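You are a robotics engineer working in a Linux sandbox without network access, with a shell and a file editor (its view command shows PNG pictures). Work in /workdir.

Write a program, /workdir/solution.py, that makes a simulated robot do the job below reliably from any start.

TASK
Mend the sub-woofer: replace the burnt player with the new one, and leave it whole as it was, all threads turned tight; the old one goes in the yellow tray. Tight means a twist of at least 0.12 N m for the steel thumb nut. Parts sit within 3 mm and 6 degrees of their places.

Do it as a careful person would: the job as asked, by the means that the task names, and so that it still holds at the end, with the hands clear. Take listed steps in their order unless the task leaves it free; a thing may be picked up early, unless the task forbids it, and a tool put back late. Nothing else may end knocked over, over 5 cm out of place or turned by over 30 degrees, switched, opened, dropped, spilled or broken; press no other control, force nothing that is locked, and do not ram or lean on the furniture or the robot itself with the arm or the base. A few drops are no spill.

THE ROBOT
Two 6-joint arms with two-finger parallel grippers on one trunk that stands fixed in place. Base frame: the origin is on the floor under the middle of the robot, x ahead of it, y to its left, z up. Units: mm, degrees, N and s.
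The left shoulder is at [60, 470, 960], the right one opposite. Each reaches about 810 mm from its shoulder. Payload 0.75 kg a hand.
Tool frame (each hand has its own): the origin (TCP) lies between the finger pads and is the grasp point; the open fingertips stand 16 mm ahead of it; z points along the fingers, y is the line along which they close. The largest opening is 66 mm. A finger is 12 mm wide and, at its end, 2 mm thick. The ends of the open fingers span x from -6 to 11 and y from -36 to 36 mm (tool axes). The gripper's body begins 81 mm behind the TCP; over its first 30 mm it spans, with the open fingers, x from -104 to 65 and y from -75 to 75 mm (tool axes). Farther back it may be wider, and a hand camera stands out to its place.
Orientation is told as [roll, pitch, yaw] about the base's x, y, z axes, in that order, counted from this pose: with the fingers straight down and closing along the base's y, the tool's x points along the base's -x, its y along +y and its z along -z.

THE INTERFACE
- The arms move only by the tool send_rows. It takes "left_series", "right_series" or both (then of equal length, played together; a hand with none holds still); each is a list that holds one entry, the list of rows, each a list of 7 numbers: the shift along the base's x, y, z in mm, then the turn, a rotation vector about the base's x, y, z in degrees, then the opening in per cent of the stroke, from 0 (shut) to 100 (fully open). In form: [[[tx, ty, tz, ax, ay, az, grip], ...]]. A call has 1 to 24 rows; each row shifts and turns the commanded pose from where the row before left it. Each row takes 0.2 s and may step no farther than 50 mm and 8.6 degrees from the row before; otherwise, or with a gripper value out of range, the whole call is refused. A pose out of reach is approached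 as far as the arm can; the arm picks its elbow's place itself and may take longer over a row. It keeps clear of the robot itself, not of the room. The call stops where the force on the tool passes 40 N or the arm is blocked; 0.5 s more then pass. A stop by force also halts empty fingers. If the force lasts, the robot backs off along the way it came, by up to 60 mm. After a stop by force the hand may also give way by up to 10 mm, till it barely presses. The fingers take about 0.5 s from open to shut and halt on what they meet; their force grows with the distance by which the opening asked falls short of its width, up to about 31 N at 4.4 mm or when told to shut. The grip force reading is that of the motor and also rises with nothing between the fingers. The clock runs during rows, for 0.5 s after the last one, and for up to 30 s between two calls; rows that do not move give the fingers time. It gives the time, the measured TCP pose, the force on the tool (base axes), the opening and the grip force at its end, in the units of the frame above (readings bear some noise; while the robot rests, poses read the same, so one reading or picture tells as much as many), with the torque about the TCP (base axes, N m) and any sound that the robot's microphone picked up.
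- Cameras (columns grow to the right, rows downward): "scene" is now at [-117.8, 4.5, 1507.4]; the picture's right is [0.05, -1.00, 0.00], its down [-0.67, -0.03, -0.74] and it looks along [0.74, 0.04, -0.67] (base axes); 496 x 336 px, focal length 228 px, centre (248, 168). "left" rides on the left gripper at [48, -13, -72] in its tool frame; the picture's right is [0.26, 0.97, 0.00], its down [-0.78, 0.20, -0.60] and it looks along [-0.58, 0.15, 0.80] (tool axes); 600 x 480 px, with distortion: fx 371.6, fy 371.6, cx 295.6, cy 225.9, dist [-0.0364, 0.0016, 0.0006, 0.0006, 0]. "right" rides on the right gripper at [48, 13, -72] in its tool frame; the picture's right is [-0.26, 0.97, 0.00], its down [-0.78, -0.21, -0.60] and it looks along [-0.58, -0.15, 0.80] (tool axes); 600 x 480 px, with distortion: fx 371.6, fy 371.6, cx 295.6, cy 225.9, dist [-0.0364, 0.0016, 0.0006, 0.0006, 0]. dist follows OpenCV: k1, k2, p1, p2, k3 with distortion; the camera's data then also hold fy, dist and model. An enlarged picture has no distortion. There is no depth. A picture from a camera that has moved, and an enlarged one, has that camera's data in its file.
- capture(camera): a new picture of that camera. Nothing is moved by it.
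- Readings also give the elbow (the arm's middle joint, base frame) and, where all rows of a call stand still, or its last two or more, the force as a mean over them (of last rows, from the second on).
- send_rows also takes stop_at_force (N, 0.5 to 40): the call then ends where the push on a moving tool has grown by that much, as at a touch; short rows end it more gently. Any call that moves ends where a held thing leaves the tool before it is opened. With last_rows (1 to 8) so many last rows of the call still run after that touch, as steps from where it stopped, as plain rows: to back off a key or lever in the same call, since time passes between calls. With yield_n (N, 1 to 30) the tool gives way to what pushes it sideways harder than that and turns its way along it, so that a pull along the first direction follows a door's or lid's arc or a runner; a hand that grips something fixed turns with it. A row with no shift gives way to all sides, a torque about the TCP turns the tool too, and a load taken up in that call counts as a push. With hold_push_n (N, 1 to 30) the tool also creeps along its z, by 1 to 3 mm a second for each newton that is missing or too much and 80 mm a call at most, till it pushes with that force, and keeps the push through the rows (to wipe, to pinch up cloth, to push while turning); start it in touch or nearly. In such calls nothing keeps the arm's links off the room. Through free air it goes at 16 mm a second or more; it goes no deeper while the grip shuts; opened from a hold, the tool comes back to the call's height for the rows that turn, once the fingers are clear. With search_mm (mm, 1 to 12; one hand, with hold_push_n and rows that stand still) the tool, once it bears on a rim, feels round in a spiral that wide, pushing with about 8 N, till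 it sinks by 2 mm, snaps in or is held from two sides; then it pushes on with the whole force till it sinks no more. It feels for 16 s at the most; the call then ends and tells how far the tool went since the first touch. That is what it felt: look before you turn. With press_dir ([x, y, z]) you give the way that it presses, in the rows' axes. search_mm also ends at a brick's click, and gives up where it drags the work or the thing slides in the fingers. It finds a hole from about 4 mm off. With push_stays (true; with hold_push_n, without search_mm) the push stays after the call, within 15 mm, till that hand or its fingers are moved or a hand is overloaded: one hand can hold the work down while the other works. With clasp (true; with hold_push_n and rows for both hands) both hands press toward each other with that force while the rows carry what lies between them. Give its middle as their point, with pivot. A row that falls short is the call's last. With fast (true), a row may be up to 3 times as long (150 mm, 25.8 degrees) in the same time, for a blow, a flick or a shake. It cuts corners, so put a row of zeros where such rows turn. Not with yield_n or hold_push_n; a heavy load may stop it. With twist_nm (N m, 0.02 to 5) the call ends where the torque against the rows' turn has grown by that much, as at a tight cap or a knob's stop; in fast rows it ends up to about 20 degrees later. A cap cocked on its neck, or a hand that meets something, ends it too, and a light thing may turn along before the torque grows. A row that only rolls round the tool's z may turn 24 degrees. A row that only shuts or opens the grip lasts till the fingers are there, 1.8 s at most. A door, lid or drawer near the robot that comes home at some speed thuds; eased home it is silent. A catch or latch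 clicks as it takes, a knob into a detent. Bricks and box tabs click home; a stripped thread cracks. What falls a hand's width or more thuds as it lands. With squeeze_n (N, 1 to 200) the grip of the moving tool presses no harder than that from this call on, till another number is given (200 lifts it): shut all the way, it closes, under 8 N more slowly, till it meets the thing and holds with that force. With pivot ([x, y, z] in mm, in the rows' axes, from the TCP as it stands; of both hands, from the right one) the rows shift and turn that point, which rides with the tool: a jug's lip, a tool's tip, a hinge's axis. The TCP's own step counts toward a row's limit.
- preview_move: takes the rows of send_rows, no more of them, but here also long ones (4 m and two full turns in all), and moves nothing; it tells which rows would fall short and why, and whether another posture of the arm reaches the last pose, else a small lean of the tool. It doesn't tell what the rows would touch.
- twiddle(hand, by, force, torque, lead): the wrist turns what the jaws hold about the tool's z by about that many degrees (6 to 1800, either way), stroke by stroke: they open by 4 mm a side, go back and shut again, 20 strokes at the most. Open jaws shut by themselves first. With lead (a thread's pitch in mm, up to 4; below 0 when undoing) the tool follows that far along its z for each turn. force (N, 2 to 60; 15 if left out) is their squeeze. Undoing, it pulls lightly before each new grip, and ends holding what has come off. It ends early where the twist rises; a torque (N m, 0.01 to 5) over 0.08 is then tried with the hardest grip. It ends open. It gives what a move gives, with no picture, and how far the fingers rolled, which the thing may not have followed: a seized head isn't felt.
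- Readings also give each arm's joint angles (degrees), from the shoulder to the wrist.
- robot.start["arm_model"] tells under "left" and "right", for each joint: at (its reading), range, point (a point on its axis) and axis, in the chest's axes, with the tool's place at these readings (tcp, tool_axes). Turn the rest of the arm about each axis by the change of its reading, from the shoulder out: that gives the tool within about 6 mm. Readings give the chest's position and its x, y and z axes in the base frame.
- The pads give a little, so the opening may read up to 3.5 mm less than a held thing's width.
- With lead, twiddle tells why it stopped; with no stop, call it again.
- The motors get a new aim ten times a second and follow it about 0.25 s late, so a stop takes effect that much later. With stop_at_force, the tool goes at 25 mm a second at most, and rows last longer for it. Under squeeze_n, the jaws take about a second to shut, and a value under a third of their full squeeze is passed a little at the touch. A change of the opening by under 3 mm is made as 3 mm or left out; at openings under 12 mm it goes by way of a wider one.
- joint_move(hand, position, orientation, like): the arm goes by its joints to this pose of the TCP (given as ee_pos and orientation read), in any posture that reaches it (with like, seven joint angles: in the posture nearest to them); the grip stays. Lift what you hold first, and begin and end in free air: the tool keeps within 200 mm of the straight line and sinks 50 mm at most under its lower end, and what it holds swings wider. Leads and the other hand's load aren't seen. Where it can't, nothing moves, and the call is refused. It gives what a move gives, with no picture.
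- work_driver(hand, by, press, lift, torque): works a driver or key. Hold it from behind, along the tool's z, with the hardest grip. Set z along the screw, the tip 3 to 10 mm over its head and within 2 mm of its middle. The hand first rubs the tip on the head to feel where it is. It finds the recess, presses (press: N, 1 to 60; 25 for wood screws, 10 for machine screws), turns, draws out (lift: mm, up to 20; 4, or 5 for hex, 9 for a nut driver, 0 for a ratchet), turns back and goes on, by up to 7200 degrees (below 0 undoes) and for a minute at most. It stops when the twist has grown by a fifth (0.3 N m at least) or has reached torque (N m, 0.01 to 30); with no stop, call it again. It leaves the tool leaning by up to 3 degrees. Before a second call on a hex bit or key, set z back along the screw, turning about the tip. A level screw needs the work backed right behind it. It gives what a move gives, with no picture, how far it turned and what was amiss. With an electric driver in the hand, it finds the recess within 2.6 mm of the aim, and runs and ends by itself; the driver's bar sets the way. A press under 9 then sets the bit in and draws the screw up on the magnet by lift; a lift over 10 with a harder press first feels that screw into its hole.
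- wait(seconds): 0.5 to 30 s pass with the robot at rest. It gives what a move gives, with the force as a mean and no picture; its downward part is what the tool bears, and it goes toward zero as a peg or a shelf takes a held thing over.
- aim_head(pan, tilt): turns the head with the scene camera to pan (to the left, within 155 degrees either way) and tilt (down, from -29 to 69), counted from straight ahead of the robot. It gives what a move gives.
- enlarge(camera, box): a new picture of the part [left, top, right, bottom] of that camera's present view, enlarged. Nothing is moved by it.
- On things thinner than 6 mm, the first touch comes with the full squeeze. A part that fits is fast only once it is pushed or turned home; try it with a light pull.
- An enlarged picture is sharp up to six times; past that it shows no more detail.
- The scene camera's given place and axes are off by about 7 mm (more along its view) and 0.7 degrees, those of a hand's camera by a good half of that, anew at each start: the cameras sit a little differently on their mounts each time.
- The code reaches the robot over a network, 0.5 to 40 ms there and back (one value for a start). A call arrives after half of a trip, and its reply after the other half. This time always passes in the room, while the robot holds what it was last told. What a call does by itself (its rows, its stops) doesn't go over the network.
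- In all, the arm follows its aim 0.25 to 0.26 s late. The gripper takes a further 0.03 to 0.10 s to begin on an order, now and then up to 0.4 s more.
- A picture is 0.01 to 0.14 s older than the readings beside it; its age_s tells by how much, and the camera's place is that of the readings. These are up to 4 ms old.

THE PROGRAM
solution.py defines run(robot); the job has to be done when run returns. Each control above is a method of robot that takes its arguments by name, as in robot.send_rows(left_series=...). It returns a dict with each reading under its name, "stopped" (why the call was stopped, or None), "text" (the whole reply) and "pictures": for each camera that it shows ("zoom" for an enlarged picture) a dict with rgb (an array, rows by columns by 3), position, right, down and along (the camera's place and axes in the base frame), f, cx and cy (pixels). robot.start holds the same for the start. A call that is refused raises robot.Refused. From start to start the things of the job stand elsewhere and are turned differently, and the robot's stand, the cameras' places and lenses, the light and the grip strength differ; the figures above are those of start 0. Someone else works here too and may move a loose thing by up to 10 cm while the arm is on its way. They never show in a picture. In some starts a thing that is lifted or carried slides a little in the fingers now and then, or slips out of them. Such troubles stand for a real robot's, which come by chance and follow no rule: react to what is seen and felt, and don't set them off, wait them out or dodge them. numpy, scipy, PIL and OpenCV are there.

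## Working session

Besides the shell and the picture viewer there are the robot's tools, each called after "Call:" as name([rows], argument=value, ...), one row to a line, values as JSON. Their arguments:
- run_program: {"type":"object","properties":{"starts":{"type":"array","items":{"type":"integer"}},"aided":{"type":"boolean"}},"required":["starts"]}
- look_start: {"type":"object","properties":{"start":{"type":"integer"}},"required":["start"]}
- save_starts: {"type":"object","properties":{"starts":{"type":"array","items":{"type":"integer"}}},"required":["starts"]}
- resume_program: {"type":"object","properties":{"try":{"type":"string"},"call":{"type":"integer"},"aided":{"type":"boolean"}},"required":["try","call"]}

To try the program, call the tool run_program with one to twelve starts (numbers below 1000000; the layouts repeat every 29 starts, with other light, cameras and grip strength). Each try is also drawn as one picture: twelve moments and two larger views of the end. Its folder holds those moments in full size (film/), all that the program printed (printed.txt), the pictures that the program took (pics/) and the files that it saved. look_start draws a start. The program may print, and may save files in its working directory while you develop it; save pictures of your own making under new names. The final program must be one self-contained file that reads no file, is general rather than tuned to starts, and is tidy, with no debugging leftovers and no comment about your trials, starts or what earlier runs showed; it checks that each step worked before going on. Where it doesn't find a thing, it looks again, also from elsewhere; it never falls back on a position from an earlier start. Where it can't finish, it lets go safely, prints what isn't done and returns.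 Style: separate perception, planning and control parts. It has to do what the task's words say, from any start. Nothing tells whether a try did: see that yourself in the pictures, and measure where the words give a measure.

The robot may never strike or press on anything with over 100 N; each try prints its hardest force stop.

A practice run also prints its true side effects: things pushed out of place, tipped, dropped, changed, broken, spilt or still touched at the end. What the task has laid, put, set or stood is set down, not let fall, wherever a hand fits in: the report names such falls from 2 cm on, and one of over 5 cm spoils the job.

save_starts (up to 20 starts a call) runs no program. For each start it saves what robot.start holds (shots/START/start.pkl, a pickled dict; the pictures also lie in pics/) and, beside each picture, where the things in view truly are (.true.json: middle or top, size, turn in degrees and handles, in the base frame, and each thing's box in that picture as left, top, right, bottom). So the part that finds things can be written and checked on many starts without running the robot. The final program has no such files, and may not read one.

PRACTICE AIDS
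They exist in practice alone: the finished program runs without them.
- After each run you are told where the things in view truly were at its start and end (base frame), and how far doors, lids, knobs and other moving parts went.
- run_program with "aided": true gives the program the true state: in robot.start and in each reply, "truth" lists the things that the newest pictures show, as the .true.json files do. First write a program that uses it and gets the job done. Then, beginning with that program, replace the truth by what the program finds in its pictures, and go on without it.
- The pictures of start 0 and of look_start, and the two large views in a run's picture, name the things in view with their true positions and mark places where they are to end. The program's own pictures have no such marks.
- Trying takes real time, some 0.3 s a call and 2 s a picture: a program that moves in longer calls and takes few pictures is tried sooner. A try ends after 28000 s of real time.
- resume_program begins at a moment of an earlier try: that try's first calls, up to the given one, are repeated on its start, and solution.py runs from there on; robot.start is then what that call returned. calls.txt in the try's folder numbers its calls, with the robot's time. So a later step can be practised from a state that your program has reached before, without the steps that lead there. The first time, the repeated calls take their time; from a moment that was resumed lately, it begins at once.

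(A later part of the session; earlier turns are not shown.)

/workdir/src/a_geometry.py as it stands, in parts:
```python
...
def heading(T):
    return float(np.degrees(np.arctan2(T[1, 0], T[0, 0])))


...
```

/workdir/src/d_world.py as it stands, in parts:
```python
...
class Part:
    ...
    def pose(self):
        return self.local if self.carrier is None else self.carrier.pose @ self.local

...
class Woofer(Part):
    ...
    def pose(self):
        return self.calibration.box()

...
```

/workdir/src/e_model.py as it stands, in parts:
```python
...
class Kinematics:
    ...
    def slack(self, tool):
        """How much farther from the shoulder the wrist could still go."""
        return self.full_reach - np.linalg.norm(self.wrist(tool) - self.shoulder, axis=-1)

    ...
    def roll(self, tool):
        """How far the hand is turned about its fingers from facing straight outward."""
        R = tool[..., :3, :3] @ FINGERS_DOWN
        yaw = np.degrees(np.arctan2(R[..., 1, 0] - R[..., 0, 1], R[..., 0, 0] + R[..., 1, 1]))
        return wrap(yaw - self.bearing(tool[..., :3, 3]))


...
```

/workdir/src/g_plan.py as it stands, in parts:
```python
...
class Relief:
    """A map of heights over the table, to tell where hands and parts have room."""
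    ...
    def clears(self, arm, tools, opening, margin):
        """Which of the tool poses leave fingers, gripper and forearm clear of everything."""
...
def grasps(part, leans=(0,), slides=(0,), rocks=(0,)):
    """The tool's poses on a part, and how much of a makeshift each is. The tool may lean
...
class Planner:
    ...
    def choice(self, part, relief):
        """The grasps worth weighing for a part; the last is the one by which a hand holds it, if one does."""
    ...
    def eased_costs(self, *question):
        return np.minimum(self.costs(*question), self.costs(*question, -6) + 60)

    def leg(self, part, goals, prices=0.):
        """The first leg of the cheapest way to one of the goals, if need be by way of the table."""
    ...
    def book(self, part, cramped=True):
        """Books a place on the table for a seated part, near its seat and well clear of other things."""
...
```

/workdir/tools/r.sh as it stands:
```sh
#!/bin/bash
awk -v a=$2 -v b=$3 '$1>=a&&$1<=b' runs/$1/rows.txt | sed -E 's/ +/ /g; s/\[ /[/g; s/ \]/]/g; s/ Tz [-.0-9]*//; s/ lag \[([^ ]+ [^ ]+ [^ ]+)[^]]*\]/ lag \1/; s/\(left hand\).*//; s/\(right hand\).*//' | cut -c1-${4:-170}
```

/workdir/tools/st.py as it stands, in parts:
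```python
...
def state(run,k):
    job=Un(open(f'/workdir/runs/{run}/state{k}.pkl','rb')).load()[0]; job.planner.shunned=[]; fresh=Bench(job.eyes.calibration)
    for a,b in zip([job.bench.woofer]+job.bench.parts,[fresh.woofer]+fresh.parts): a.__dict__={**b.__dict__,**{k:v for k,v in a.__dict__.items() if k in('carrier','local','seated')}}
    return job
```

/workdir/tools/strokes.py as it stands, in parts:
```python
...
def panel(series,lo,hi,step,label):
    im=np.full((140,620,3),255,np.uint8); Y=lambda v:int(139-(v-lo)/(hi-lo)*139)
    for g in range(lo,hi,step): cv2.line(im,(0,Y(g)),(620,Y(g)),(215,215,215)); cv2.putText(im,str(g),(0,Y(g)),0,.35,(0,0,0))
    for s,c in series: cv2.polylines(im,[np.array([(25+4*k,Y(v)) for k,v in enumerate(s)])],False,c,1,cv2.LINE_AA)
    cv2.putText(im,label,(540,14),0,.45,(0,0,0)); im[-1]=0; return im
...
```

```bash
cd /workdir; cat src/g_plan.py
```

```text
# ======================================================================================
# Planning
# ======================================================================================

CRUISE = 180.  # the height over the table that fingers and loads keep on their way
LEAST_SLACK, EASY_SLACK = 16., 55.  # an arm that is nearly stretched moves in jerks and misreads forces
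STAND_FRONT = 256.  # the x behind which a lowered gripper meets the robot's own stand
LEANS = np.arange(-50, 51, 10)
FIT_FORCE, CABINET_WEIGHT = 25., 17.  # N


class Relief:
    """A map of heights over the table, to tell where hands and parts have room."""

    def __init__(self, bench, but=None, booked=()):
        self.table = bench.table
        self.heights = bench.ground.copy()
        for shape, T in [(thing.shape, thing.pose) for thing in bench.resting(but)] + list(booked):
            for corners in shape.corners:
                corners, patch = apply(T, corners), np.zeros_like(self.heights)
                cv2.fillConvexPoly(patch, cv2.convexHull(map_cells(corners)), corners[:, 2].max() - self.table)
                np.maximum(self.heights, patch, out=self.heights)
        self._grown = {0: self.heights}

    def top(self, points, margin=0):
        """The greatest height within the margin of each point."""
        if margin not in self._grown:
            self._grown[margin] = cv2.dilate(self.heights, disc(margin))
        cells = map_cells(points)
        return self._grown[margin][cells[..., 1], cells[..., 0]]

    def has_room(self, part, poses, margin, level=0.):
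        outline = grid(*[np.linspace(-half, half, int(half / 5) + 2) for half in part.half], [0])
        if not part.period:
            outline, margin = np.zeros((1, 3)), margin + part.half[0]
        heights = self.top(spread_out(poses, outline), margin)
        return (np.abs(heights - level) < 1).all(-1)

    def clears(self, arm, tools, opening, margin):
        """Which of the tool poses leave fingers, gripper and forearm clear of everything."""
        fingers, body = hand_points(opening)
        wrist = arm.wrist(tools)[:, None]
        forearm = wrist + unit(arm.shoulder - wrist) * np.arange(0, 241, 40)[:, None]
        free = np.ones(len(tools), bool)
        for points, around, above in ((spread_out(tools, fingers), margin / 5, -4),
                                      (spread_out(tools, body), margin, 6), (forearm, 35, 35)):
            free &= (points[..., 2] - self.table - self.top(points, around) > above).all(-1)
        return free


def hand_points(opening):
    """Points on the fingers, and on the rail, the cameras and the wrist behind them (tool frame)."""
    fingers = np.array([(x, side * (opening / 2 + y), TIP - h)
                        for h in (0, 6, 13, 21, 30, 42, 55, 70, 85) for side in (-1, 1)
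                        for x, y in ((-2.6 - .36 * h, 0), (7.2 + .2 * h, 0), (7.2 + .2 * h, 2 + .44 * h))])
    return fingers, np.r_[grid((-32, 0, 32), np.linspace(-75, 75, 9), (-81, -105)),
                          grid((-16, 16), np.linspace(-1, 1, 7) * (opening / 2 + 42), [-68]),
                          grid((-104, -85, -66, -48, 48, 65), (-28, 0, 28), (-81, -105, -130)),
                          grid((-36, 36), (-36, 36), (-130, -160, -190, -225))]


def spread_out(poses, points):
    return np.einsum("nij,pj->npi", poses[:, :3, :3], points, optimize=True) + poses[:, None, :3, 3]


def grasps(part, leans=(0,), slides=(0,), rocks=(0,)):
    """The tool's poses on a part, and how much of a makeshift each is. The tool may lean
    about the closing line, be slid along the part, and be rocked about the part's length."""
    choices, poses = grid(part.closings, leans, slides, rocks), []
    for closing, lean, slide, rock in choices:
        rise = 4 * np.cos(np.radians(lean)) + 5 * abs(np.sin(np.radians(lean)))
        poses.append(shift(*part.hold + (slide, 0, rise)) @ pose(turn((rock, 0, 0))) @ spin(closing)
                     @ pose(FINGERS_DOWN @ turn((0, lean, 0))) @ shift(-1.5, 0, 4 - TIP + np.radians(abs(rock)) * part.width / 2))
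    return np.array(poses), np.abs(choices[:, 1:]) @ (1, 1, 2)


def within_reach(arm, tool, spare=8.):
    """The tool's pose, leaned about the fingertips as far as the arm needs to get there."""
    tip = shift(*apply(tool, TIP * UP))
    lean = tip @ pose(turn(.5 * np.cross(arm.outward(tip[:3, 3]), UP))) @ inv(tip)
    for _ in range(140):
        if arm.slack(tool) >= spare:
            break
        tool = lean @ tool
    return tool


def leaning(arm, place, roll, lean, aside=0.):
    """The turn of a tool at a place: rolled from facing outward, then leaned outward or aside from that."""
    axis = turn(aside * UP) @ np.cross(arm.outward(place), UP)
    return turn(lean * axis) @ turn((arm.bearing(place) + roll) * UP) @ FINGERS_DOWN


def viewpoint(arm, mount, target, distance, roll=0., lean=0.):
    """A tool pose from which the hand's camera has the target in plain view."""
    sight = mount[:3, :3] @ unit((0, -.24, 1))
    for lean in np.arange(lean, 75, 2):
        R = leaning(arm, target, roll, lean)
        tool = pose(R, target - R @ (mount[:3, 3] + distance * sight))
        if arm.slack(tool) > 20:
            break
    return tool


def route(arm, start, goal, height):
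    """Tool poses that lead up to the height, across, and down to the goal, a row apart."""
    def describe(tool):
        lean = turn(-arm.bearing(tool[:3, 3]) * UP) @ np.cross(-UP, tool[:3, 2])
        return np.r_[tool[:3, 3], unit(lean) * (180 - tilt(tool)), arm.roll(tool)]

    def build(state):
        return pose(turn(arm.bearing(state[:3]) * UP) @ turn(state[3:6]) @ turn(state[6] * UP) @ FINGERS_DOWN, state[:3])

    corners = np.array([describe(start)] * 2 + [describe(goal)] * 2)
    corners[1:3, 2] = np.maximum(corners[1:3, 2], height)
    poses = []
    for here, there, pace in zip(corners, corners[1:], (20, 30, 20)):
        change = there - here
        count = int(np.ceil(max(norm(change[:3]) / pace, norm(change[3:]) / 6)))
        poses += [within_reach(arm, build(here + change * (k + 1) / count)) for k in range(count)]
        poses += poses[-1:]
    return poses


class Leg:
    """One pick and place: which arm takes the part, as standing how, by which grasp, to where."""

    def __init__(self, side, stance, grasp, makeshift, target, last):
        self.side, self.stance, self.grasp, self.makeshift = side, stance, grasp, makeshift
        self.target, self.last = target, last


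class Planner:
    def __init__(self, bench, arms):
        self.bench, self.arms = bench, arms
        self.sides = list(arms)
        self.worker = None  # the arm that takes the sub-woofer apart
        self.booked = {}  # the parking place of each part
        self.shunned = []  # tool poses at which a grasp has failed

    def costs(self, part, poses, choice, relief, spare=0.):
        """What it costs to hold a part at each pose, by arm and grasp; infinite where it can't be."""
        holds, makeshift = choice
        tools = np.asarray(poses).reshape(-1, 1, 4, 4) @ holds
        failures = sum((np.abs(tools - tool)[..., :3, :] < (.1, .1, .1, 8)).all((-1, -2)) for tool in self.shunned)
        costs = np.full((len(tools), len(self.arms), len(holds)), np.inf)
        for index, arm in enumerate(self.arms.values()):
            roll, slack = np.abs(arm.roll(tools)), arm.slack(shift(z=part.depth + 15) @ tools)
            near = np.linalg.norm((arm.wrist(tools) - arm.shoulder)[..., :2], axis=-1)
            fine = (slack > LEAST_SLACK + spare) & (roll < 135 - spare) & (near > 215 + spare)
            fine &= tools[..., 0, 3] - 80 * tools[..., 0, 2] > STAND_FRONT + spare
            fine &= np.abs(arm.bend(shift(z=100) @ tools) - 65) < 45
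            if fine.any():
                fine[fine] = relief.clears(arm, tools[fine], part.gape, 10 + spare)
            price = makeshift + (roll / 30) ** 2 + np.maximum(EASY_SLACK - slack, 0) + 50 * failures
            costs[:, index] = np.where(fine, price, np.inf)
        return costs

    def stances(self, part):
        """Turns of a part that don't matter, or that the closing fingers will give it, and their costs."""
        if part.seated:
            return [(np.eye(4), 0)]
        if not part.period:
            return [(spin(angle), abs(angle) / 3) for angle in range(-90, 90, 15)]
        if not part.plumb:
            middle = shift(z=part.height * 2 / 3)
            return [(middle @ spin(swing) @ pose(turn((rock, 0, 0))) @ inv(middle), 8 * abs(rock) + 5 * abs(swing))
                    for rock, swing in grid((0, -8, 8, -16, 16, -24, 24), (0, -15, 15))]
        return [(np.eye(4), 0)]

    def booked_relief(self, part):
        return Relief(self.bench, part, [(other.shape, T) for other, T in self.booked.items() if other is not part])

    def free_spots(self, part, headings, margin, pitch=15):
        """The poses on the bare table where a part has room, also from the places booked for others.
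        The clamp frame can lie on the face panel as well."""
        relief = self.booked_relief(part)
        places = grid(np.arange(*MAP_X, pitch), np.arange(*MAP_Y, pitch), [self.bench.table])
        places = places[relief.top(places, margin) == 0]
        poses = np.array([shift(*place) @ spin(angle) for place in places for angle in headings]).reshape(-1, 4, 4)
        poses = poses[relief.has_room(part, poses, margin)]
        if part is self.bench.frame and self.bench.on_table(self.bench.panel):
            return np.r_[poses, [self.bench.panel.pose @ shift(-36, 0, PANEL_TOP - DECK) @ spin(angle) for angle in headings]]
        return poses

    def choice(self, part, relief):
        """The grasps worth weighing for a part; the last is the one by which a hand holds it, if one does."""
        choices = [grasps(part, LEANS)]
        if part.held:
            choices.append(([part.leg.grasp], [part.leg.makeshift]))
        elif part is self.bench.frame and not part.seated:
            more = grasps(part, LEANS, (0, -12, 12, -24, 24, -36, 36), (0, -8, 8, -16, 16))
            best = self.eased_costs(part, [part.pose], more, relief).min((0, 1)).argsort()[:12]
            choices.append([column[best] for column in more])
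        return [np.concatenate(column) for column in zip(*choices)]

    def eased_costs(self, *question):
        return np.minimum(self.costs(*question), self.costs(*question, -6) + 60)

    def leg(self, part, goals, prices=0.):
        """The first leg of the cheapest way to one of the goals, if need be by way of the table."""
        relief, goals = Relief(self.bench, part), np.reshape(goals, (-1, 4, 4))
        holds, makeshift = choice = self.choice(part, relief)
        turns, turn_costs = map(np.array, zip(*self.stances(part)))
        take, direct = (self.eased_costs(part, poses, choice, relief) + np.reshape(extra, (-1, 1, 1))
                        for poses, extra in ((part.pose @ turns, turn_costs), (goals, prices)))
        if part.plumb:
            take[..., (makeshift > 0) & part.seated] = np.inf
            direct[..., (makeshift > 0) & any(norm(self.bench.off_seat(part, goal)[:3]) < 10 for goal in goals[:1])] = np.inf
        if part.held:
            take[:] = np.inf
            take[0, self.sides.index(part.leg.side), -1] = 0
        put, targets = direct, goals
        for bearable, margin, spare, pitch in ((120, 25, 8, 25), (500, 13, 0, 15)):
            if len(goals) and (take.min(0) + put.min(0)).min() > bearable:
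                spots = self.free_spots(part, range(0, 360, 20 if part.period else 45), margin, pitch)
                stop, targets = self.costs(part, spots, choice, relief, spare), np.r_[goals, spots]
                for _ in range(2):
                    put = np.r_[direct, stop + (stop + put.min(0)).min((1, 2), keepdims=True) + 80]
        total = take.min(0) + put.min(0, initial=np.inf)
        if not np.isfinite(total.min()):
            raise NoRoom(f"no way was found to move the {part.name}")
        arm, grasp = np.unravel_index(total.argmin(), total.shape)
        stance, target = take[:, arm, grasp].argmin(), put[:, arm, grasp].argmin()
        return Leg(self.sides[arm], turns[stance], holds[grasp], makeshift[grasp], targets[target], target < len(goals))

    def deepened(self, arm, part, hold):
        """A grasp that goes past the underside of the thin clamp frame, as far as there is room."""
        if part is not self.bench.frame:
            return hold
        holds = np.array([hold @ shift(z=depth) for depth in (4.5, 2, 0)])
        free = Relief(self.bench, part).clears(arm, shift(z=-3) @ part.pose @ holds[:-1], part.gape, 4)
        return holds[np.argmax([*free, True])]

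    def book(self, part, cramped=True):
        """Books a place on the table for a seated part, near its seat and well clear of other things."""
        relief = self.booked_relief(part)
        seat = self.bench.woofer.pose @ part.seat
        tools = shift(z=part.depth + 15) @ seat @ grasps(part)[0]
        usable = np.array([(arm.slack(tools) > LEAST_SLACK) & (abs(arm.roll(tools)) < 125) & (side == self.worker)
                           for side, arm in self.arms.items()])
        for margin, spare, pitch in ((26, 12, 15), (20, 8, 15), (13, 2, 10), (10, -2, 7.5))[:4 if cramped else 2]:
            spots = self.free_spots(part, heading(seat) + np.arange(-120, 121, 2 * pitch), margin, pitch)
            costs = np.where(usable, self.costs(part, spots, grasps(part), relief, spare), np.inf).min((1, 2))
            costs += [norm(gap(spot, seat)) / 5 + max(STAND_FRONT + 80 - apply(spot, part.hold)[0], 0) / 2 for spot in spots]
            if np.isfinite(costs).any():
                self.booked[part] = spots[costs.argmin()]
                return self.booked[part]
        raise NoRoom(f"there is no room on the table for the {part.name}")

    def slide_is_free(self, goals, margin):
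        woofer, relief = self.bench.woofer, Relief(self.bench, self.bench.woofer)
        free = relief.has_room(woofer, goals, margin)
        for share in (.3, .6):
            free &= relief.has_room(woofer, share * goals + (1 - share) * woofer.pose, 0)
        return free

    def working_place(self, wanted):
        """The nearest place for the sub-woofer where the arm with more room reaches every part
        upright and with the slack wanted, and that leaves room for the face panel."""
        bench, box = self.bench, self.bench.woofer.pose
        if self.worker is None:
            spots = self.free_spots(bench.frame, (0, 90), 30) @ grasps(bench.frame)[0][0]
            self.worker = max(self.arms, key=lambda side: np.sum(self.arms[side].slack(spots) > 30))
        tools = np.array([shift(z=part.depth + 15) @ part.seat @ grasps(part)[0][0]
                          for part in (bench.panel, bench.frame, *bench.knobs, *bench.nuts)])
        steps = sorted(grid(np.arange(-200, 201, 5), np.arange(-200, 201, 5)), key=norm)
        places = np.array([shift(*step) @ box for step in steps])
        slack = self.arms[self.worker].slack(places[:, None] @ tools).min(1)
        if slack[0] > max(wanted - 15, LEAST_SLACK + 4):
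            places = places[:1]
        else:
            places = places[np.abs(slack - wanted) < 3]
            places = places[self.slide_is_free(places, 18)]
        for place in places[:25:8]:
            with bench.woofer.supposed_at(place), suppress(NoRoom):
                self.book(bench.panel, cramped=wanted < 2 * LEAST_SLACK)
                self.booked[bench.woofer] = place
                return place
        raise NoRoom("the sub-woofer can't be brought within reach")

    def slide(self, goal):
        """The arm and the grasp on the port's ring by which to slide the sub-woofer to the goal."""
        woofer, choice = self.bench.woofer, grasps(self.bench.woofer, LEANS)
        costs = (self.costs(woofer, [woofer.pose], choice, Relief(self.bench))
                 + self.costs(woofer, [goal], choice, Relief(self.bench, woofer)))[0]
        if not np.isfinite(costs.min()):
            raise Mishap("the sub-woofer is out of reach")
        arm, grasp = np.unravel_index(costs.argmin(), costs.shape)
        return self.sides[arm], choice[0][grasp]

    def steadying(self, arm, part, puller):
        """The pose of shut fingers that best keeps the cabinet from tipping while another tool pulls at a part."""
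        if part is self.bench.panel:
            spots = grid(CRADLE[0] + np.arange(-10, 23, 4), [CRADLE[1]], [PANEL_TOP + 1])
        else:
            spots = grid(np.arange(-90, 21, 10), (-60, -15, 0, 15), [PANEL_TOP])
        edges, distances = np.r_[np.eye(2), -np.eye(2)], np.tile(self.bench.panel.half, 2)
        tipping = FIT_FORCE * (distances + edges @ apply(part.seat, part.hold)[:2]) - CABINET_WEIGHT * distances
        tools, costs = [], []
        for spot in spots:
            place = apply(self.bench.woofer.pose, spot)
            for roll, lean, aside in grid((-45, 0, 45), (50, 56, 62), (-25, 25)):
                R = leaning(arm, place, roll - aside, lean, aside)
                lowest = min(grid((-2.6, 7.2), (-2, 2), [TIP]), key=lambda corner: R[2] @ corner)
                tools.append(pose(R, place - R @ lowest))
                costs.append((tipping / (distances + edges @ spot[:2])).max() + lean / 10)
        tools, other = np.array(tools), cKDTree(apply(puller, np.concatenate(hand_points(part.width))))
        swept = np.concatenate([points - back * UP for points in hand_points(0) for back in (0, 40, 80)])
        room = other.query(spread_out(shift(z=10) @ tools, swept), distance_upper_bound=45)[0].min(1)
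        fine = (room > 22) & (arm.slack(tools) > 25) & (arm.bend(tools) > 20)
        fine &= Relief(self.bench).clears(arm, shift(z=2) @ tools, 0, 10)
        if not fine.any():
            raise Mishap("the other hand can't hold the sub-woofer down")
        return tools[np.where(fine, costs + np.maximum(40 - room, 0), np.inf).argmin()]
```

```bash
cd /workdir && grep -l "left the\|slipped\|leaves" runs/04[2-7]*/full.txt | head -30; grep -h "!" runs/04[2-7]*/full.txt | sed -e 's/[-0-9.]\+/N/g' | sort | uniq -c | sort -rn | cut -c1-220 | head -20; cat tools/st.py; cat tools/dry.py
```

```text
runs/044_start12/full.txt
runs/044_start16/full.txt
runs/044_start7/full.txt
runs/047_start11/full.txt
runs/047_start16/full.txt
runs/047_start19/full.txt
runs/047_start3/full.txt
     98  N  N   ! None heard: pop
     75 N N   ! None heard: snap
     14   N  N   ! None heard: pop
     10  N N   ! None heard: snap
      6  N  N   ! stopped in row N (left hand): the held thing left the tool; the commanded pose is now the measured one stopped in row N (left hand): the held thing left the tool; the commanded pose is now the measured 
      3 N N   ! stopped in row N (left hand): the held thing left the tool; the commanded pose is now the measured one stopped in row N (left hand): the held thing left the tool; the commanded pose is now the measured on
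      2  N  N   ! stopped in row N (left hand): the held thing left the tool; the commanded pose is now the measured one heard: thud stopped in row N (left hand): the held thing left the tool; the commanded pose is now t
      2  N  N   ! stopped in row N (left hand): the force on the tool passed its limit at N N (the readings are from after the stop); the commanded pose is now the measured one stopped in row N (left hand): the force on 
exec(open('/workdir/tools/v.py').read())
np.set_printoptions(precision=1,suppress=True,linewidth=200)
PX=None
def state(run,k):
    job=Un(open(f'/workdir/runs/{run}/state{k}.pkl','rb')).load()[0]; job.planner.shunned=[]; fresh=Bench(job.eyes.calibration)
    for a,b in zip([job.bench.woofer]+job.bench.parts,[fresh.woofer]+fresh.parts): a.__dict__={**b.__dict__,**{k:v for k,v in a.__dict__.items() if k in('carrier','local','seated')}}
    return job
exec(open('/workdir/tools/st.py').read())
ims=[]
for run in sys.argv[1:]:
    job=state(run,1); b=job.bench; P=job.planner; out=[run]
    for p in (b.tray,b.new): p.local[2,3]=b.table
    def lay(part,base,places,prices=0.,loosen=None):
        for k in range(4):
            g=P.leg(part,base.pose@np.array(places) if base else places,prices); part.place(g.target,b.woofer if base is b.woofer and g.last else None)
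            if not part.plumb or not g.last or g.side!=P.worker: out.append('%s:%s%d/%d%s'%(part.name[:5],g.side[0],180-tilt(g.grasp),norm(rotvec(g.stance)),'' if g.last else '>'))
            if g.last: return
        raise Mishap('relay')
    def slide(goal): s,h=P.slide(goal); out.append('slide %s %s%d'%(gap(goal,b.woofer.pose)[:2].round(),s[0],180-tilt(h))); job.eyes.calibration.move_box(goal@shift(62,3)@spin(8)@shift(-66,0)); out.append('sl%d'%P.arms[P.worker].slack(b.woofer.pose@shift(z=26)@b.nuts[1].seat@grasps(b.nuts[1])[0][0]))
    job.eyes.review=job.eyes.locate=lambda *a:None; job.lay=lay; job.skills.slide=slide; H=None
    try:
        for n,f,a in job.steps()[1:10]: f(*a)
        H=Relief(b).heights
        for p in (b.new,b.frame,*b.nuts,b.panel,*b.knobs): lay(p,b.woofer,[p.seat@spin(a) for a in range(0,360,p.period or 180)]); b.seat(p)
        if norm(gap(job.home,b.woofer.pose))>12: slide(job.home)
    except Mishap as m: out.append('FAIL %s'%m)
    print(P.worker[0],*out); H=P.booked_relief(None).heights if H is None else H
    ims.append(np.swapaxes(np.clip(np.sqrt(H)*20,0,255).astype(np.uint8),0,1)[::-1,::-1][:,:520])
mont(ims,4,sc=.6,labels=sys.argv[1:])
```

```bash
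cd /workdir && for r in 044_start12 044_start16 044_start7 047_start11 047_start16 047_start19 047_start3; do echo == $r; grep -n -B3 -A4 "left the tool" runs/$r/full.txt | cut -c1-130 | grep -v "^--" | head -18; n=$(grep "left the tool" runs/$r/full.txt | head -1 | awk '{print $1}'); grep -B2 "left the tool" runs/$r/rows.txt | cut -c1-170; done
```

```text
== 044_start12
107- 522  954   see clamp frame 0.73 [ 0.8 -0.3 -1.4  0.2]
108- 526  960   load m0.68 n219 [-1.7  0.3 -0.1 -0.2 -0.9 -0.1] w 36.7
109- 531  964   pull (5, 16, 3.5) True Fmin -6.1 w 36.7
110: 533  972   ! stopped in row 24 (left hand): the held thing left the tool; the commanded pose is now the measured one stopped 
111- 533  972   ** MISHAP the clamp frame is not where it was expected ['come_down', 'follow', 'send']
112- 542  984   see clamp frame 0.39 False
113- 542  984   see clamp frame 0.41 False
114- 542  984   see clamp frame 0.41 False
531 964.3 l 2 [-0.4  0.5  3.  -0.1 -0.1  0. ] tip [ -0.1 173.2  37.3] F [ 1.5 -1.  -6.1] Tz 0.06 w 36.7 lag [ 2.4 -0.4 10.  -0.7 -1.  -0.1]
532 965.6 l 4 [-2.3  1.8 15.   0.4  0.5 -0. ] tip [ -3.  175.7  52.2] F [ 0.6 -0.1 -5.5] Tz -0.10 w 36.7 lag [ 3.1 -0.7 10.1 -0.7 -0.9  0. ]
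533 971.5 l 26 [ -11.9 -207.7  101.4    0.7    2.7   31.5] tip [-30.1 -32.3 161.7] F [-4.   4.  -1.4] Tz -0.06 w 0.0 lag [ 0.   0.   0.  -0.6 -0.5  0. ] stopped in row 24
== 044_start16
149-1003 1730   load m0.47 n210 [-0.7 -0.6  0.8  0.8  0.7  0.3] w 57.4
150-1008 1735   pull (5, 16, 3.5) True Fmin -8.1 w 57.4
151-1009 1736   leg left stance [0. 0. 0.] lean 10 [350. 335.] 100 False
152:1010 1738   ! stopped in row 4 (left hand): the held thing left the tool; the commanded pose is now the measured one stopped i
153-1010 1738   ** MISHAP the face panel is not where it was expected ['come_down', 'follow', 'send']
1008 1734.8 l 2 [-0.6  0.9  3.  -0.  -0.1 -0. ] tip [-32.8 283.7  40.1] F [-0.3 -0.6 -8.1] Tz -0.15 w 57.4 lag [ 7.3 -0.   9.1 -0.7 -1.4  0.4]
1009 1736.1 l 4 [-4.7  1.7 15.   0.4  1.   0.1] tip [-37.5 285.7  55.1] F [ 0.9 -0.1 -7.8] Tz -0.13 w 57.4 lag [ 7.2 -0.2  8.9 -0.5 -1.2  0.5]
1010 1738.1 l 28 [-16.5   4.2  -6.2   1.2   1.    7.4] tip [-36.6 284.8 116.2] F [ 2.4 -1.2  1.2] Tz -0.11 w 0.0 lag [0. 0. 0. 0. 0. 0.] stopped in row 4 (left hand): the
== 044_start7
97- 544  976   settle 6 [-0.1  0.7 -1.1] [-0.7 -0.8 -0.1] slack 279
98- 546  976   load m0.67 n196 [-1.1  0.1 -0.4 -0.4 -1.3 -0. ] w 36.8
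99- 551  981   pull (5, 16, 3.5) True Fmin -6.4 w 36.8
100: 553  985   ! stopped in row 6 (left hand): the held thing left the tool; the commanded pose is now the measured one stopped i
101- 553  985   ** MISHAP the clamp frame is not where it was expected ['come_down', 'follow', 'send']
102- 560  993   see clamp frame 0.40 False
103- 560  993   see clamp frame 0.32 False
104- 560  993   see clamp frame 0.76 [  -0.1   -0.1 -119.     0.1]
141-1043 1720   see face panel 0.61 [ 0.  -1.8 -0.3  0. ]
142-1047 1726   load m0.61 n220 [-0.5 -0.  -0.  -0.9 -0.3  0.4] w 57.5
143-1053 1732   pull (5, 16, 3.5) True Fmin -6.2 w 57.5
144:1055 1735   ! stopped in row 5 (left hand): the held thing left the tool; the commanded pose is now the measured one stopped i
145-1055 1735   ** MISHAP the face panel is not where it was expected ['come_down', 'follow', 'send']
146-1062 1745   see face panel 0.83 [   7.8    8.  -105.3    7.6]
147-1066 1752   see face panel 0.85 [-0.  -0.3  0.3 -0. ]
148-1069 1759   see face panel 0.62 [-0.1 -1.8 -0.4  0.1]
551 981.2 l 2 [-0.7  0.9  3.  -0.  -0.1 -0. ] tip [-41.9 170.   38.9] F [ 0.9 -1.4 -6.4] Tz 0.00 w 36.8 lag [ 2.8  0.3  7.4 -0.5 -0.8  0.1]
552 982.6 l 4 [-2.4  1.2 15.   0.3  0.5  0. ] tip [-45.1 172.3  51.5] F [-0.1 -0.5 -6.4] Tz -0.05 w 36.8 lag [ 3.3 -0.7  9.7 -0.7 -0.9  0.2]
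553 984.7 l 26 [  15.3 -209.5  104.1   -0.4    2.    31.7] tip [-44.6 171.3 152.3] F [ 1.6 -0.7  0.5] Tz -0.01 w 0.0 lag [0. 0. 0. 0. 0. 0.] stopped in row 6 (left hand):
--
1053 1731.5 l 2 [-0.8  0.9  3.  -0.  -0.  -0. ] tip [ 58.5 187.5  39.7] F [ 7.3 -3.8 -6. ] Tz -0.04 w 57.5 lag [ 1.9  1.1 11.5 -0.2 -1.2  0.2]
1054 1732.9 l 4 [-2.3  0.8 15.   0.2  0.5  0. ] tip [ 52.4 189.7  52.3] F [ 1.   0.1 -7.2] Tz -0.03 w 57.5 lag [ 5.5 -0.2 13.9 -0.5 -1.6  0.2]
1055 1734.8 l 26 [   0.9 -190.5  110.     0.8    2.     1. ] tip [ 55.1 188.4 137.4] F [ 1.2  0.1 -0.4] Tz -0.04 w 0.0 lag [ 0.   0.   0.   0.  -0.4  0.9] stopped in row 
== 047_start11
53- 263  379   ! None heard: pop
54- 263  379   pull (6, 36, 6) True Fmin -18.1 w 57.3
55- 281  405   pull (np.float64(5.091955828487812), 16, 3.5) True Fmin -5.2 w 57.3
56: 283  411   ! stopped in row 16 (left hand): the held thing left the tool; the commanded pose is now the measured one heard: th
57- 283  411   ** MISHAP the face panel is not where it was expected ['come_down', 'follow', 'send']
58- 290  420   see face panel 0.84 [  13.3   14.9 -106.   -14.9]
59- 292  420   see new player 0.49 [-0.2  0.2  0.1  0.4]
60- 294  425   see face panel 0.85 [-0.1  0.1  0.1  0. ]
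61- 297  432   see face panel 0.70 [ 0.6 -0.6 -0.7  0. ]
62- 300  436   load m0.74 n303 [ 0.1  0.1  0.  -0.5 -0.2  0.2] w 57.3
63- 307  443   pull (5, 16, 3.5) True Fmin -7.0 w 57.3
64: 309  446   ! stopped in row 6 (left hand): the held thing left the tool; the commanded pose is now the measured one stopped in
65- 309  446   ** MISHAP the face panel is not where it was expected ['come_down', 'follow', 'send']
66- 316  456   see face panel 0.84 [   1.6    0.7 -118.8   -2.9]
67- 318  456   see new player 0.49 [ 0.3  2.7  0.  -2.8]
68- 320  461   see face panel 0.85 [ 0.1  0.1  0.2 -0. ]
148-1016 1657   see face panel 0.68 [ 1.  -1.2 -0.2  0.1]
149-1019 1661   load m0.74 n301 [ 0.   0.1  0.2 -0.3 -0.3 -0.1] w 57.3
281 405.1 l 2 [ 1.3 -0.1  3.  -0.2 -0.3  0. ] tip [ 65.4  -8.4 160.3] F [ 0.1 -0.2 -4.8] Tz 0.01 w 57.3 lag [ 3.1  1.6 21.1 -1.3 -2.2  0.3]
282 406.5 l 4 [-0.8  0.6 15.   0.3  0.4 -0. ] tip [ 64.8  -7.8 172.1] F [ 1.5 -1.3 -5.9] Tz -0.04 w 57.3 lag [ 3.   1.8 24.2 -1.2 -2.   0.5]
283 410.7 l 26 [ -23.   176.5 -143.6    2.1    1.6    1.8] tip [ 56.6 175.3 137.1] F [-3.8  0.7 -1.1] Tz -0.00 w 0.0 lag [ 0.   0.   0.  -0.2 -0.7  0.4] heard: thud stopp
--
307 442.6 l 2 [ 0.2  0.7  3.  -0.1 -0.3  0. ] tip [ 73.2 170.7  38.5] F [ 9.6 -3.2 -5.3] Tz 0.01 w 57.3 lag [ 5.1  1.3 15.7 -0.4 -1.6  0.1]
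308 443.9 l 4 [-4.5  1.1 15.   0.3  1.  -0. ] tip [ 66.7 172.6  50.5] F [ 3.  -1.6 -6.7] Tz -0.06 w 57.3 lag [ 7.   1.5 18.6 -0.4 -1.8  0.2]
309 446.0 l 28 [-14.6  -1.  -14.9   1.    2.9  15. ] tip [ 70.  172.8 150.7] F [-3.4  0.8 -0.3] Tz -0.03 w 0.0 lag [0. 0. 0. 0. 0. 0.] stopped in row 6 (left hand): the h
--
1025 1666.2 l 2 [ 1.5  0.   3.  -0.1 -0.4  0. ] tip [ 56.  173.1  33.4] F [ 2.2 -0.1 -6.7] Tz -0.08 w 57.3 lag [ 9.4 -0.  17.5 -0.5 -2.1 -0.2]
1026 1667.1 l 2 [ 0.2  0.7  3.  -0.1 -0.2  0. ] tip [ 57.4 173.   36.2] F [ 1.  -0.7 -7. ] Tz -0.08 w 57.3 lag [ 8.3  0.7 17.7 -0.5 -2.2  0. ]
1027 1668.8 l 4 [-4.5  1.2 15.   0.3  1.  -0. ] tip [ 53.9 174.3  54.4] F [ 0.9 -0.8 -0.3] Tz -0.08 w 0.0 lag [ 0.   0.   0.  -0.4 -2.3  0.1] stopped in row 4 (left hand)
== 047_start16
39- 257  380   ! None heard: pop
40- 257  380   pull (6, 36, 6) True Fmin -17.5 w 57.4
41- 275  406   pull (np.float64(8.121824903160814), 16, 3.5) True Fmin -5.0 w 57.4
42: 277  411   ! stopped in row 14 (left hand): the held thing left the tool; the commanded pose is now the measured one stopped i
43- 277  411   ** MISHAP the face panel is not where it was expected ['come_down', 'follow', 'send']
44- 283  417   see face panel 0.12 False
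45- 286  421   see face panel 0.15 False
46- 288  421   see face panel 0.15 False
275 405.6 l 2 [ 0.2  0.4  3.  -0.3 -0.3 -0. ] tip [ 64.4  -5.5 158.7] F [ 8.9 -9.7 -1.9] Tz -0.03 w 57.4 lag [ 2.3  0.9 19.7 -1.6 -1.7  0.2]
276 407.0 l 4 [-0.4  0.4 15.   0.2  0.2  0. ] tip [ 63.6  -4.5 173.6] F [-0.2  0.8 -5.1] Tz -0.02 w 57.4 lag [ 2.6  0.4 19.8 -1.7 -1.7  0.1]
277 410.7 l 37 [ -98.4  283.5 -142.    -1.6    0.9   88.8] tip [  8.2 176.4 212.4] F [ 0.8 -0.5  0.4] Tz -0.01 w 0.0 lag [0. 0. 0. 0. 0. 0.] stopped in row 14 (left hand)
== 047_start19
36- 196  291   load m0.66 n296 [ 0.1 -0.   0.1 -0.5 -0.4  0.2] w 57.4
37- 204  298   ! None heard: pop
38- 204  298   pull (6, 34) True Fmin -14.8 w 57.4
39: 207  302   ! stopped in row 2 (left hand): the held thing left the tool; the commanded pose is now the measured one stopped in
40: 207  302   ** MISHAP stopped in row 2 (left hand): the held thing left the tool; the commanded pose is now the measured one ['
41- 218  315   load m0.67 n293 [-0.8  0.  -0.6  0.3  0.3 -0.2] w 57.2
42- 227  324   pull (6, 34) True Fmin -6.4 w 57.2
43- 235  331   pull (np.float64(6.817820408163925), 16, 3.5) True Fmin -6.8 w 57.2
44- 239  342   load m0.67 n292 [ 0.1 -0.1 -0.2  0.   0.1  0. ] w 57.4
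61- 390  724 STEP 8 lift off the clamp frame
62- 396  734   load m0.59 n222 [-1.1  0.   0.4  0.8 -0.3 -0. ] w 36.7
63- 410  747   pull (25, 16, 3.5) True Fmin -7.5 w 36.7
64: 412  750   ! stopped in row 8 (left hand): the held thing left the tool; the commanded pose is now the measured one stopped in
65- 412  750   ** MISHAP the clamp frame is not where it was expected ['come_down', 'follow', 'send']
66- 419  758   see clamp frame 0.36 False
67- 419  758   see clamp frame 0.39 False
68- 419  758   see clamp frame 0.38 False
205 299.2 l 3 [ -3.1   0.1 -14.1   1.1   1.6  -0.3] tip [ 63.9  -3.4 148.9] F [ 3.3 -1.2  1.8] Tz -0.02 w 57.4 lag [ 1.6 -1.3  7.4 -0.6 -0.6  0.1]
206 300.1 l 2 [ 0.3 -0.3  3.  -0.1 -0.2  0. ] tip [ 63.8  -3.5 148.9] F [-7.7  6.  -4. ] Tz -0.01 w 57.4 lag [ 2.  -1.5 10.4 -0.7 -0.8  0.1]
207 301.7 l 2 [ 0.7 -0.5  3.  -0.2 -0.3  0. ] tip [ 63.5  -6.2 151.6] F [ 1.6 -1.3  0.6] Tz -0.03 w 0.0 lag [ 0.   0.   0.  -1.2 -1.7 -0. ] stopped in row 2 (left hand): 
--
410 746.6 l 2 [ 0.8 -1.5  3.  -0.2 -0.2  0. ] tip [-27.9 -36.2 141.9] F [-0.2  1.1 -5.8] Tz -0.03 w 36.7 lag [ 5.1 -1.1 18.4 -1.4 -1.6  0. ]
411 748.0 l 4 [-1.4  1.5 15.   0.6  0.5 -0. ] tip [-28.9 -34.6 155.6] F [ 0.1 -0.9 -5.8] Tz -0.02 w 36.7 lag [ 4.8 -0.8 19.7 -1.2 -1.5  0.1]
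412 750.5 l 33 [  17.9  261.5 -123.5    4.5    1.9  -66.9] tip [-15.6  48.5 177.8] F [-2.   1.7 -1. ] Tz -0.06 w 0.0 lag [0. 0. 0. 0. 0. 0.] stopped in row 8 (left hand):
== 047_start3
58- 378  717 STEP 8 lift off the clamp frame
59- 384  727   load m0.60 n223 [-0.5 -0.   0.5  0.7 -0.3 -0. ] w 36.8
60- 397  739   pull (25, 16, 3.5) True Fmin -5.7 w 36.8
61: 399  744   ! stopped in row 13 (left hand): the held thing left the tool; the commanded pose is now the measured one heard: th
62- 399  744   ** MISHAP the clamp frame is not where it was expected ['come_down', 'follow', 'send']
63- 405  751   see clamp frame 0.38 False
64- 405  751   see clamp frame 0.35 False
65- 405  751   see clamp frame 0.67 [   5.2  -10.2 -149.6   -2.2]
397 739.3 l 2 [ 1.6 -1.7  3.  -0.2 -0.2 -0. ] tip [-29.6 -34.9 141.4] F [-0.4  1.  -4.3] Tz -0.07 w 36.8 lag [ 4.3 -0.9 15.  -1.4 -1.3  0.3]
398 740.6 l 4 [-0.9  1.1 15.   0.4  0.3  0. ] tip [-30.  -33.7 154.8] F [ 0.7 -0.6 -5.2] Tz -0.03 w 36.8 lag [ 3.6 -1.  16.7 -1.2 -1.2  0.3]
399 744.2 l 25 [  37.   239.9 -117.9    3.9   -4.9  -21.6] tip [  3.  200.2 177.8] F [-0.8 -0.2  0.1] Tz -0.06 w 0.0 lag [ 0.   0.   0.  -0.3 -1.4 -0.1] heard: thud stopp
```

```bash
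cd /workdir && cat > /tmp/a.py <<'E'
exec(open('/workdir/tools/st.py').read())
job=state('048_start1',5); b=job.bench; P=job.planner
print(P.worker,{k.name:(v[:3,3],heading(v)) for k,v in P.booked.items()}, b.woofer.pose[:3,3],heading(b.woofer.pose))
P.booked.clear(); T=P.book(b.panel); print(T[:3,3],heading(T))
R=Relief(b,b.panel); ch=P.choice(b.panel,R)
print(ch[1]); print(P.eased_costs(b.panel,[b.panel.pose],ch,R)); print(P.eased_costs(b.panel,[T],ch,R))
t=b.panel.pose@grasps(b.panel)[0]; a=P.arms['left']; print(a.roll(t),a.slack(t),R.clears(a,t,66,10))
E
python3 /tmp/a.py; tail -20 runs/048_start1/full.txt
```

```text
left {'face panel': (array([370., 260., 739.]), 99.16557868181314), 'knob 3': (array([265., 215., 739.]), -20.834421318186866)} [366.9  44.3 739.1] 9.180109379886908
[370.  260.  739.1] 99.18010937988691
[50. 40. 30. 20. 10.  0. 10. 20. 30. 40. 50. 50. 40. 30. 20. 10.  0. 10. 20. 30. 40. 50.]
[[[  inf   inf   inf   inf   inf   inf   inf   inf   inf   inf   inf  51.2  41.2  31.2  21.2  11.5   inf   inf   inf   inf   inf   inf]
  [ 52.2  56.4  68.9   inf   inf   inf   inf   inf   inf   inf   inf   inf   inf   inf   inf   inf   inf   inf   inf 145.1 132.7 130.3]]]
[[[ inf  inf  inf  inf  inf  inf  inf  inf  inf  inf  inf 51.5 41.5 31.4 21.4 11.4  1.4 71.4  inf  inf  inf  inf]
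  [ inf  inf  inf  inf  inf  inf  inf  inf  inf  inf  inf  inf  inf  inf  inf  inf  inf  inf  inf  inf  inf  inf]]]
[147.6 -32.3] [35.1 32.6] [ True  True]
 173  260   pull (6, 34) True Fmin -10.0 w 16.9
 178  265   pull (np.float64(5.287202991919912), 16, 3.5) True Fmin -3.6 w 16.9
 182  275   load m0.56 n116 [ 0.2 -0.  -0.3  0.1  0.   0. ] w 16.9
 188  284   sink left 0.7 xy [-1.3  1. ] F [1.5 0.1 9. ]
 192  288   see knob 2 0.70 [-0.3 -0.1  0.9 -0. ]
 192  288 STEP 4 pull off knob 3
 198  300   load m0.52 n117 [-0.2 -0.3 -0.1  0.8 -0.2  0. ] w 16.9
 204  306   ! None heard: pop
 206  308   pull (6, 34) True Fmin -12.0 w 16.9
 212  313   pull (np.float64(5.484213117761783), 16, 3.5) True Fmin -4.8 w 16.9
 215  320   load m0.54 n117 [ 0.1 -0.  -0.3  0.  -0.1  0. ] w 16.9
 221  329   sink left 1.1 xy [-0.4  1.2] F [-5.7  7.1 16.8]
 225  333   see knob 3 0.76 [-0.5 -0.1  0.9 -0. ]
 225  333 STEP 5 lift off the face panel
 225  333   no room no way was found to move the face panel ['lay', 'bring', 'leg']
 228  338   no room no way was found to move the face panel ['lay', 'bring', 'leg']
 231  343   no room no way was found to move the face panel ['lay', 'bring', 'leg']
 234  348   no room no way was found to move the face panel ['lay', 'bring', 'leg']
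 237  352   no room no way was found to move the face panel ['lay', 'bring', 'leg']
 239  355   no room no way was found to move the face panel ['lay', 'bring', 'leg']
```

```bash
cd /workdir && cat >> /tmp/a.py <<'E'
g=P.leg(b.panel,[T]); print(g.side,g.makeshift,g.last)
E
python3 /tmp/a.py 2>&1 | tail -4; grep -A14 "STEP 5" runs/048_start1/full.txt; tools/r.sh 048_start1 222 240
```

```text
  File "/tmp/a.py", line 8, in <module>
    g=P.leg(b.panel,[T]); print(g.side,g.makeshift,g.last)
  File "<string>", line 1201, in leg
NoRoom: no way was found to move the face panel
 225  333 STEP 5 lift off the face panel
 225  333   no room no way was found to move the face panel ['lay', 'bring', 'leg']
 228  338   no room no way was found to move the face panel ['lay', 'bring', 'leg']
 231  343   no room no way was found to move the face panel ['lay', 'bring', 'leg']
 234  348   no room no way was found to move the face panel ['lay', 'bring', 'leg']
 237  352   no room no way was found to move the face panel ['lay', 'bring', 'leg']
 239  355   no room no way was found to move the face panel ['lay', 'bring', 'leg']
222 330.0 l 2 [0.5 -1.8 3.7 -0.2 -0.2 0.] tip [-70.2 181. 4.3] F [-2.7 4.4 3.3] w 16.9 lag -1.8 1.8 -0.1
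223 330.9 l 1 [0. 0. 0. 0. 0. 0.] tip [-70.1 180.8 4.3] F [-3. 3.5 2.] w 33.1 lag -1.9 2. -0.1
224 332.6 l 6 [3.8 -4.7 37.2 -0.9 -0.7 -0.] tip [-69.1 179.2 34.9] F [0.2 -0.4 -5.7] w 33.1 lag 0.6 -1.4 6.7
226 336.4 l 8 [0.3 -0.4 45. -0.1 -0.1 -0.] tip [-69.2 177.7 79.1] F [-0.8 0.4 -5.4] w 33.1 lag 0.5 -0.3 7.7
229 341.6 l 8 [0.4 -0.4 45.3 -0.1 -0.1 -0.] tip [-67.4 175.5 124.2] F [-0.7 -0.5 -6.1] w 33.1 lag -1.5 1.1 8.1
232 346.8 l 8 [0.3 -0.4 45.2 -0.1 -0.1 -0.] tip [-66.3 174. 169.3] F [0.5 -0.4 -5.1] w 33.1 lag -2.7 2.1 8.2
235 351.0 l 4 [0.2 -0.3 11.1 -0.1 -0.1 -0.] tip [-66. 173.1 180.5] F [1.5 -0.3 -5.3] w 33.1 lag -2.9 2.5 8.2
```

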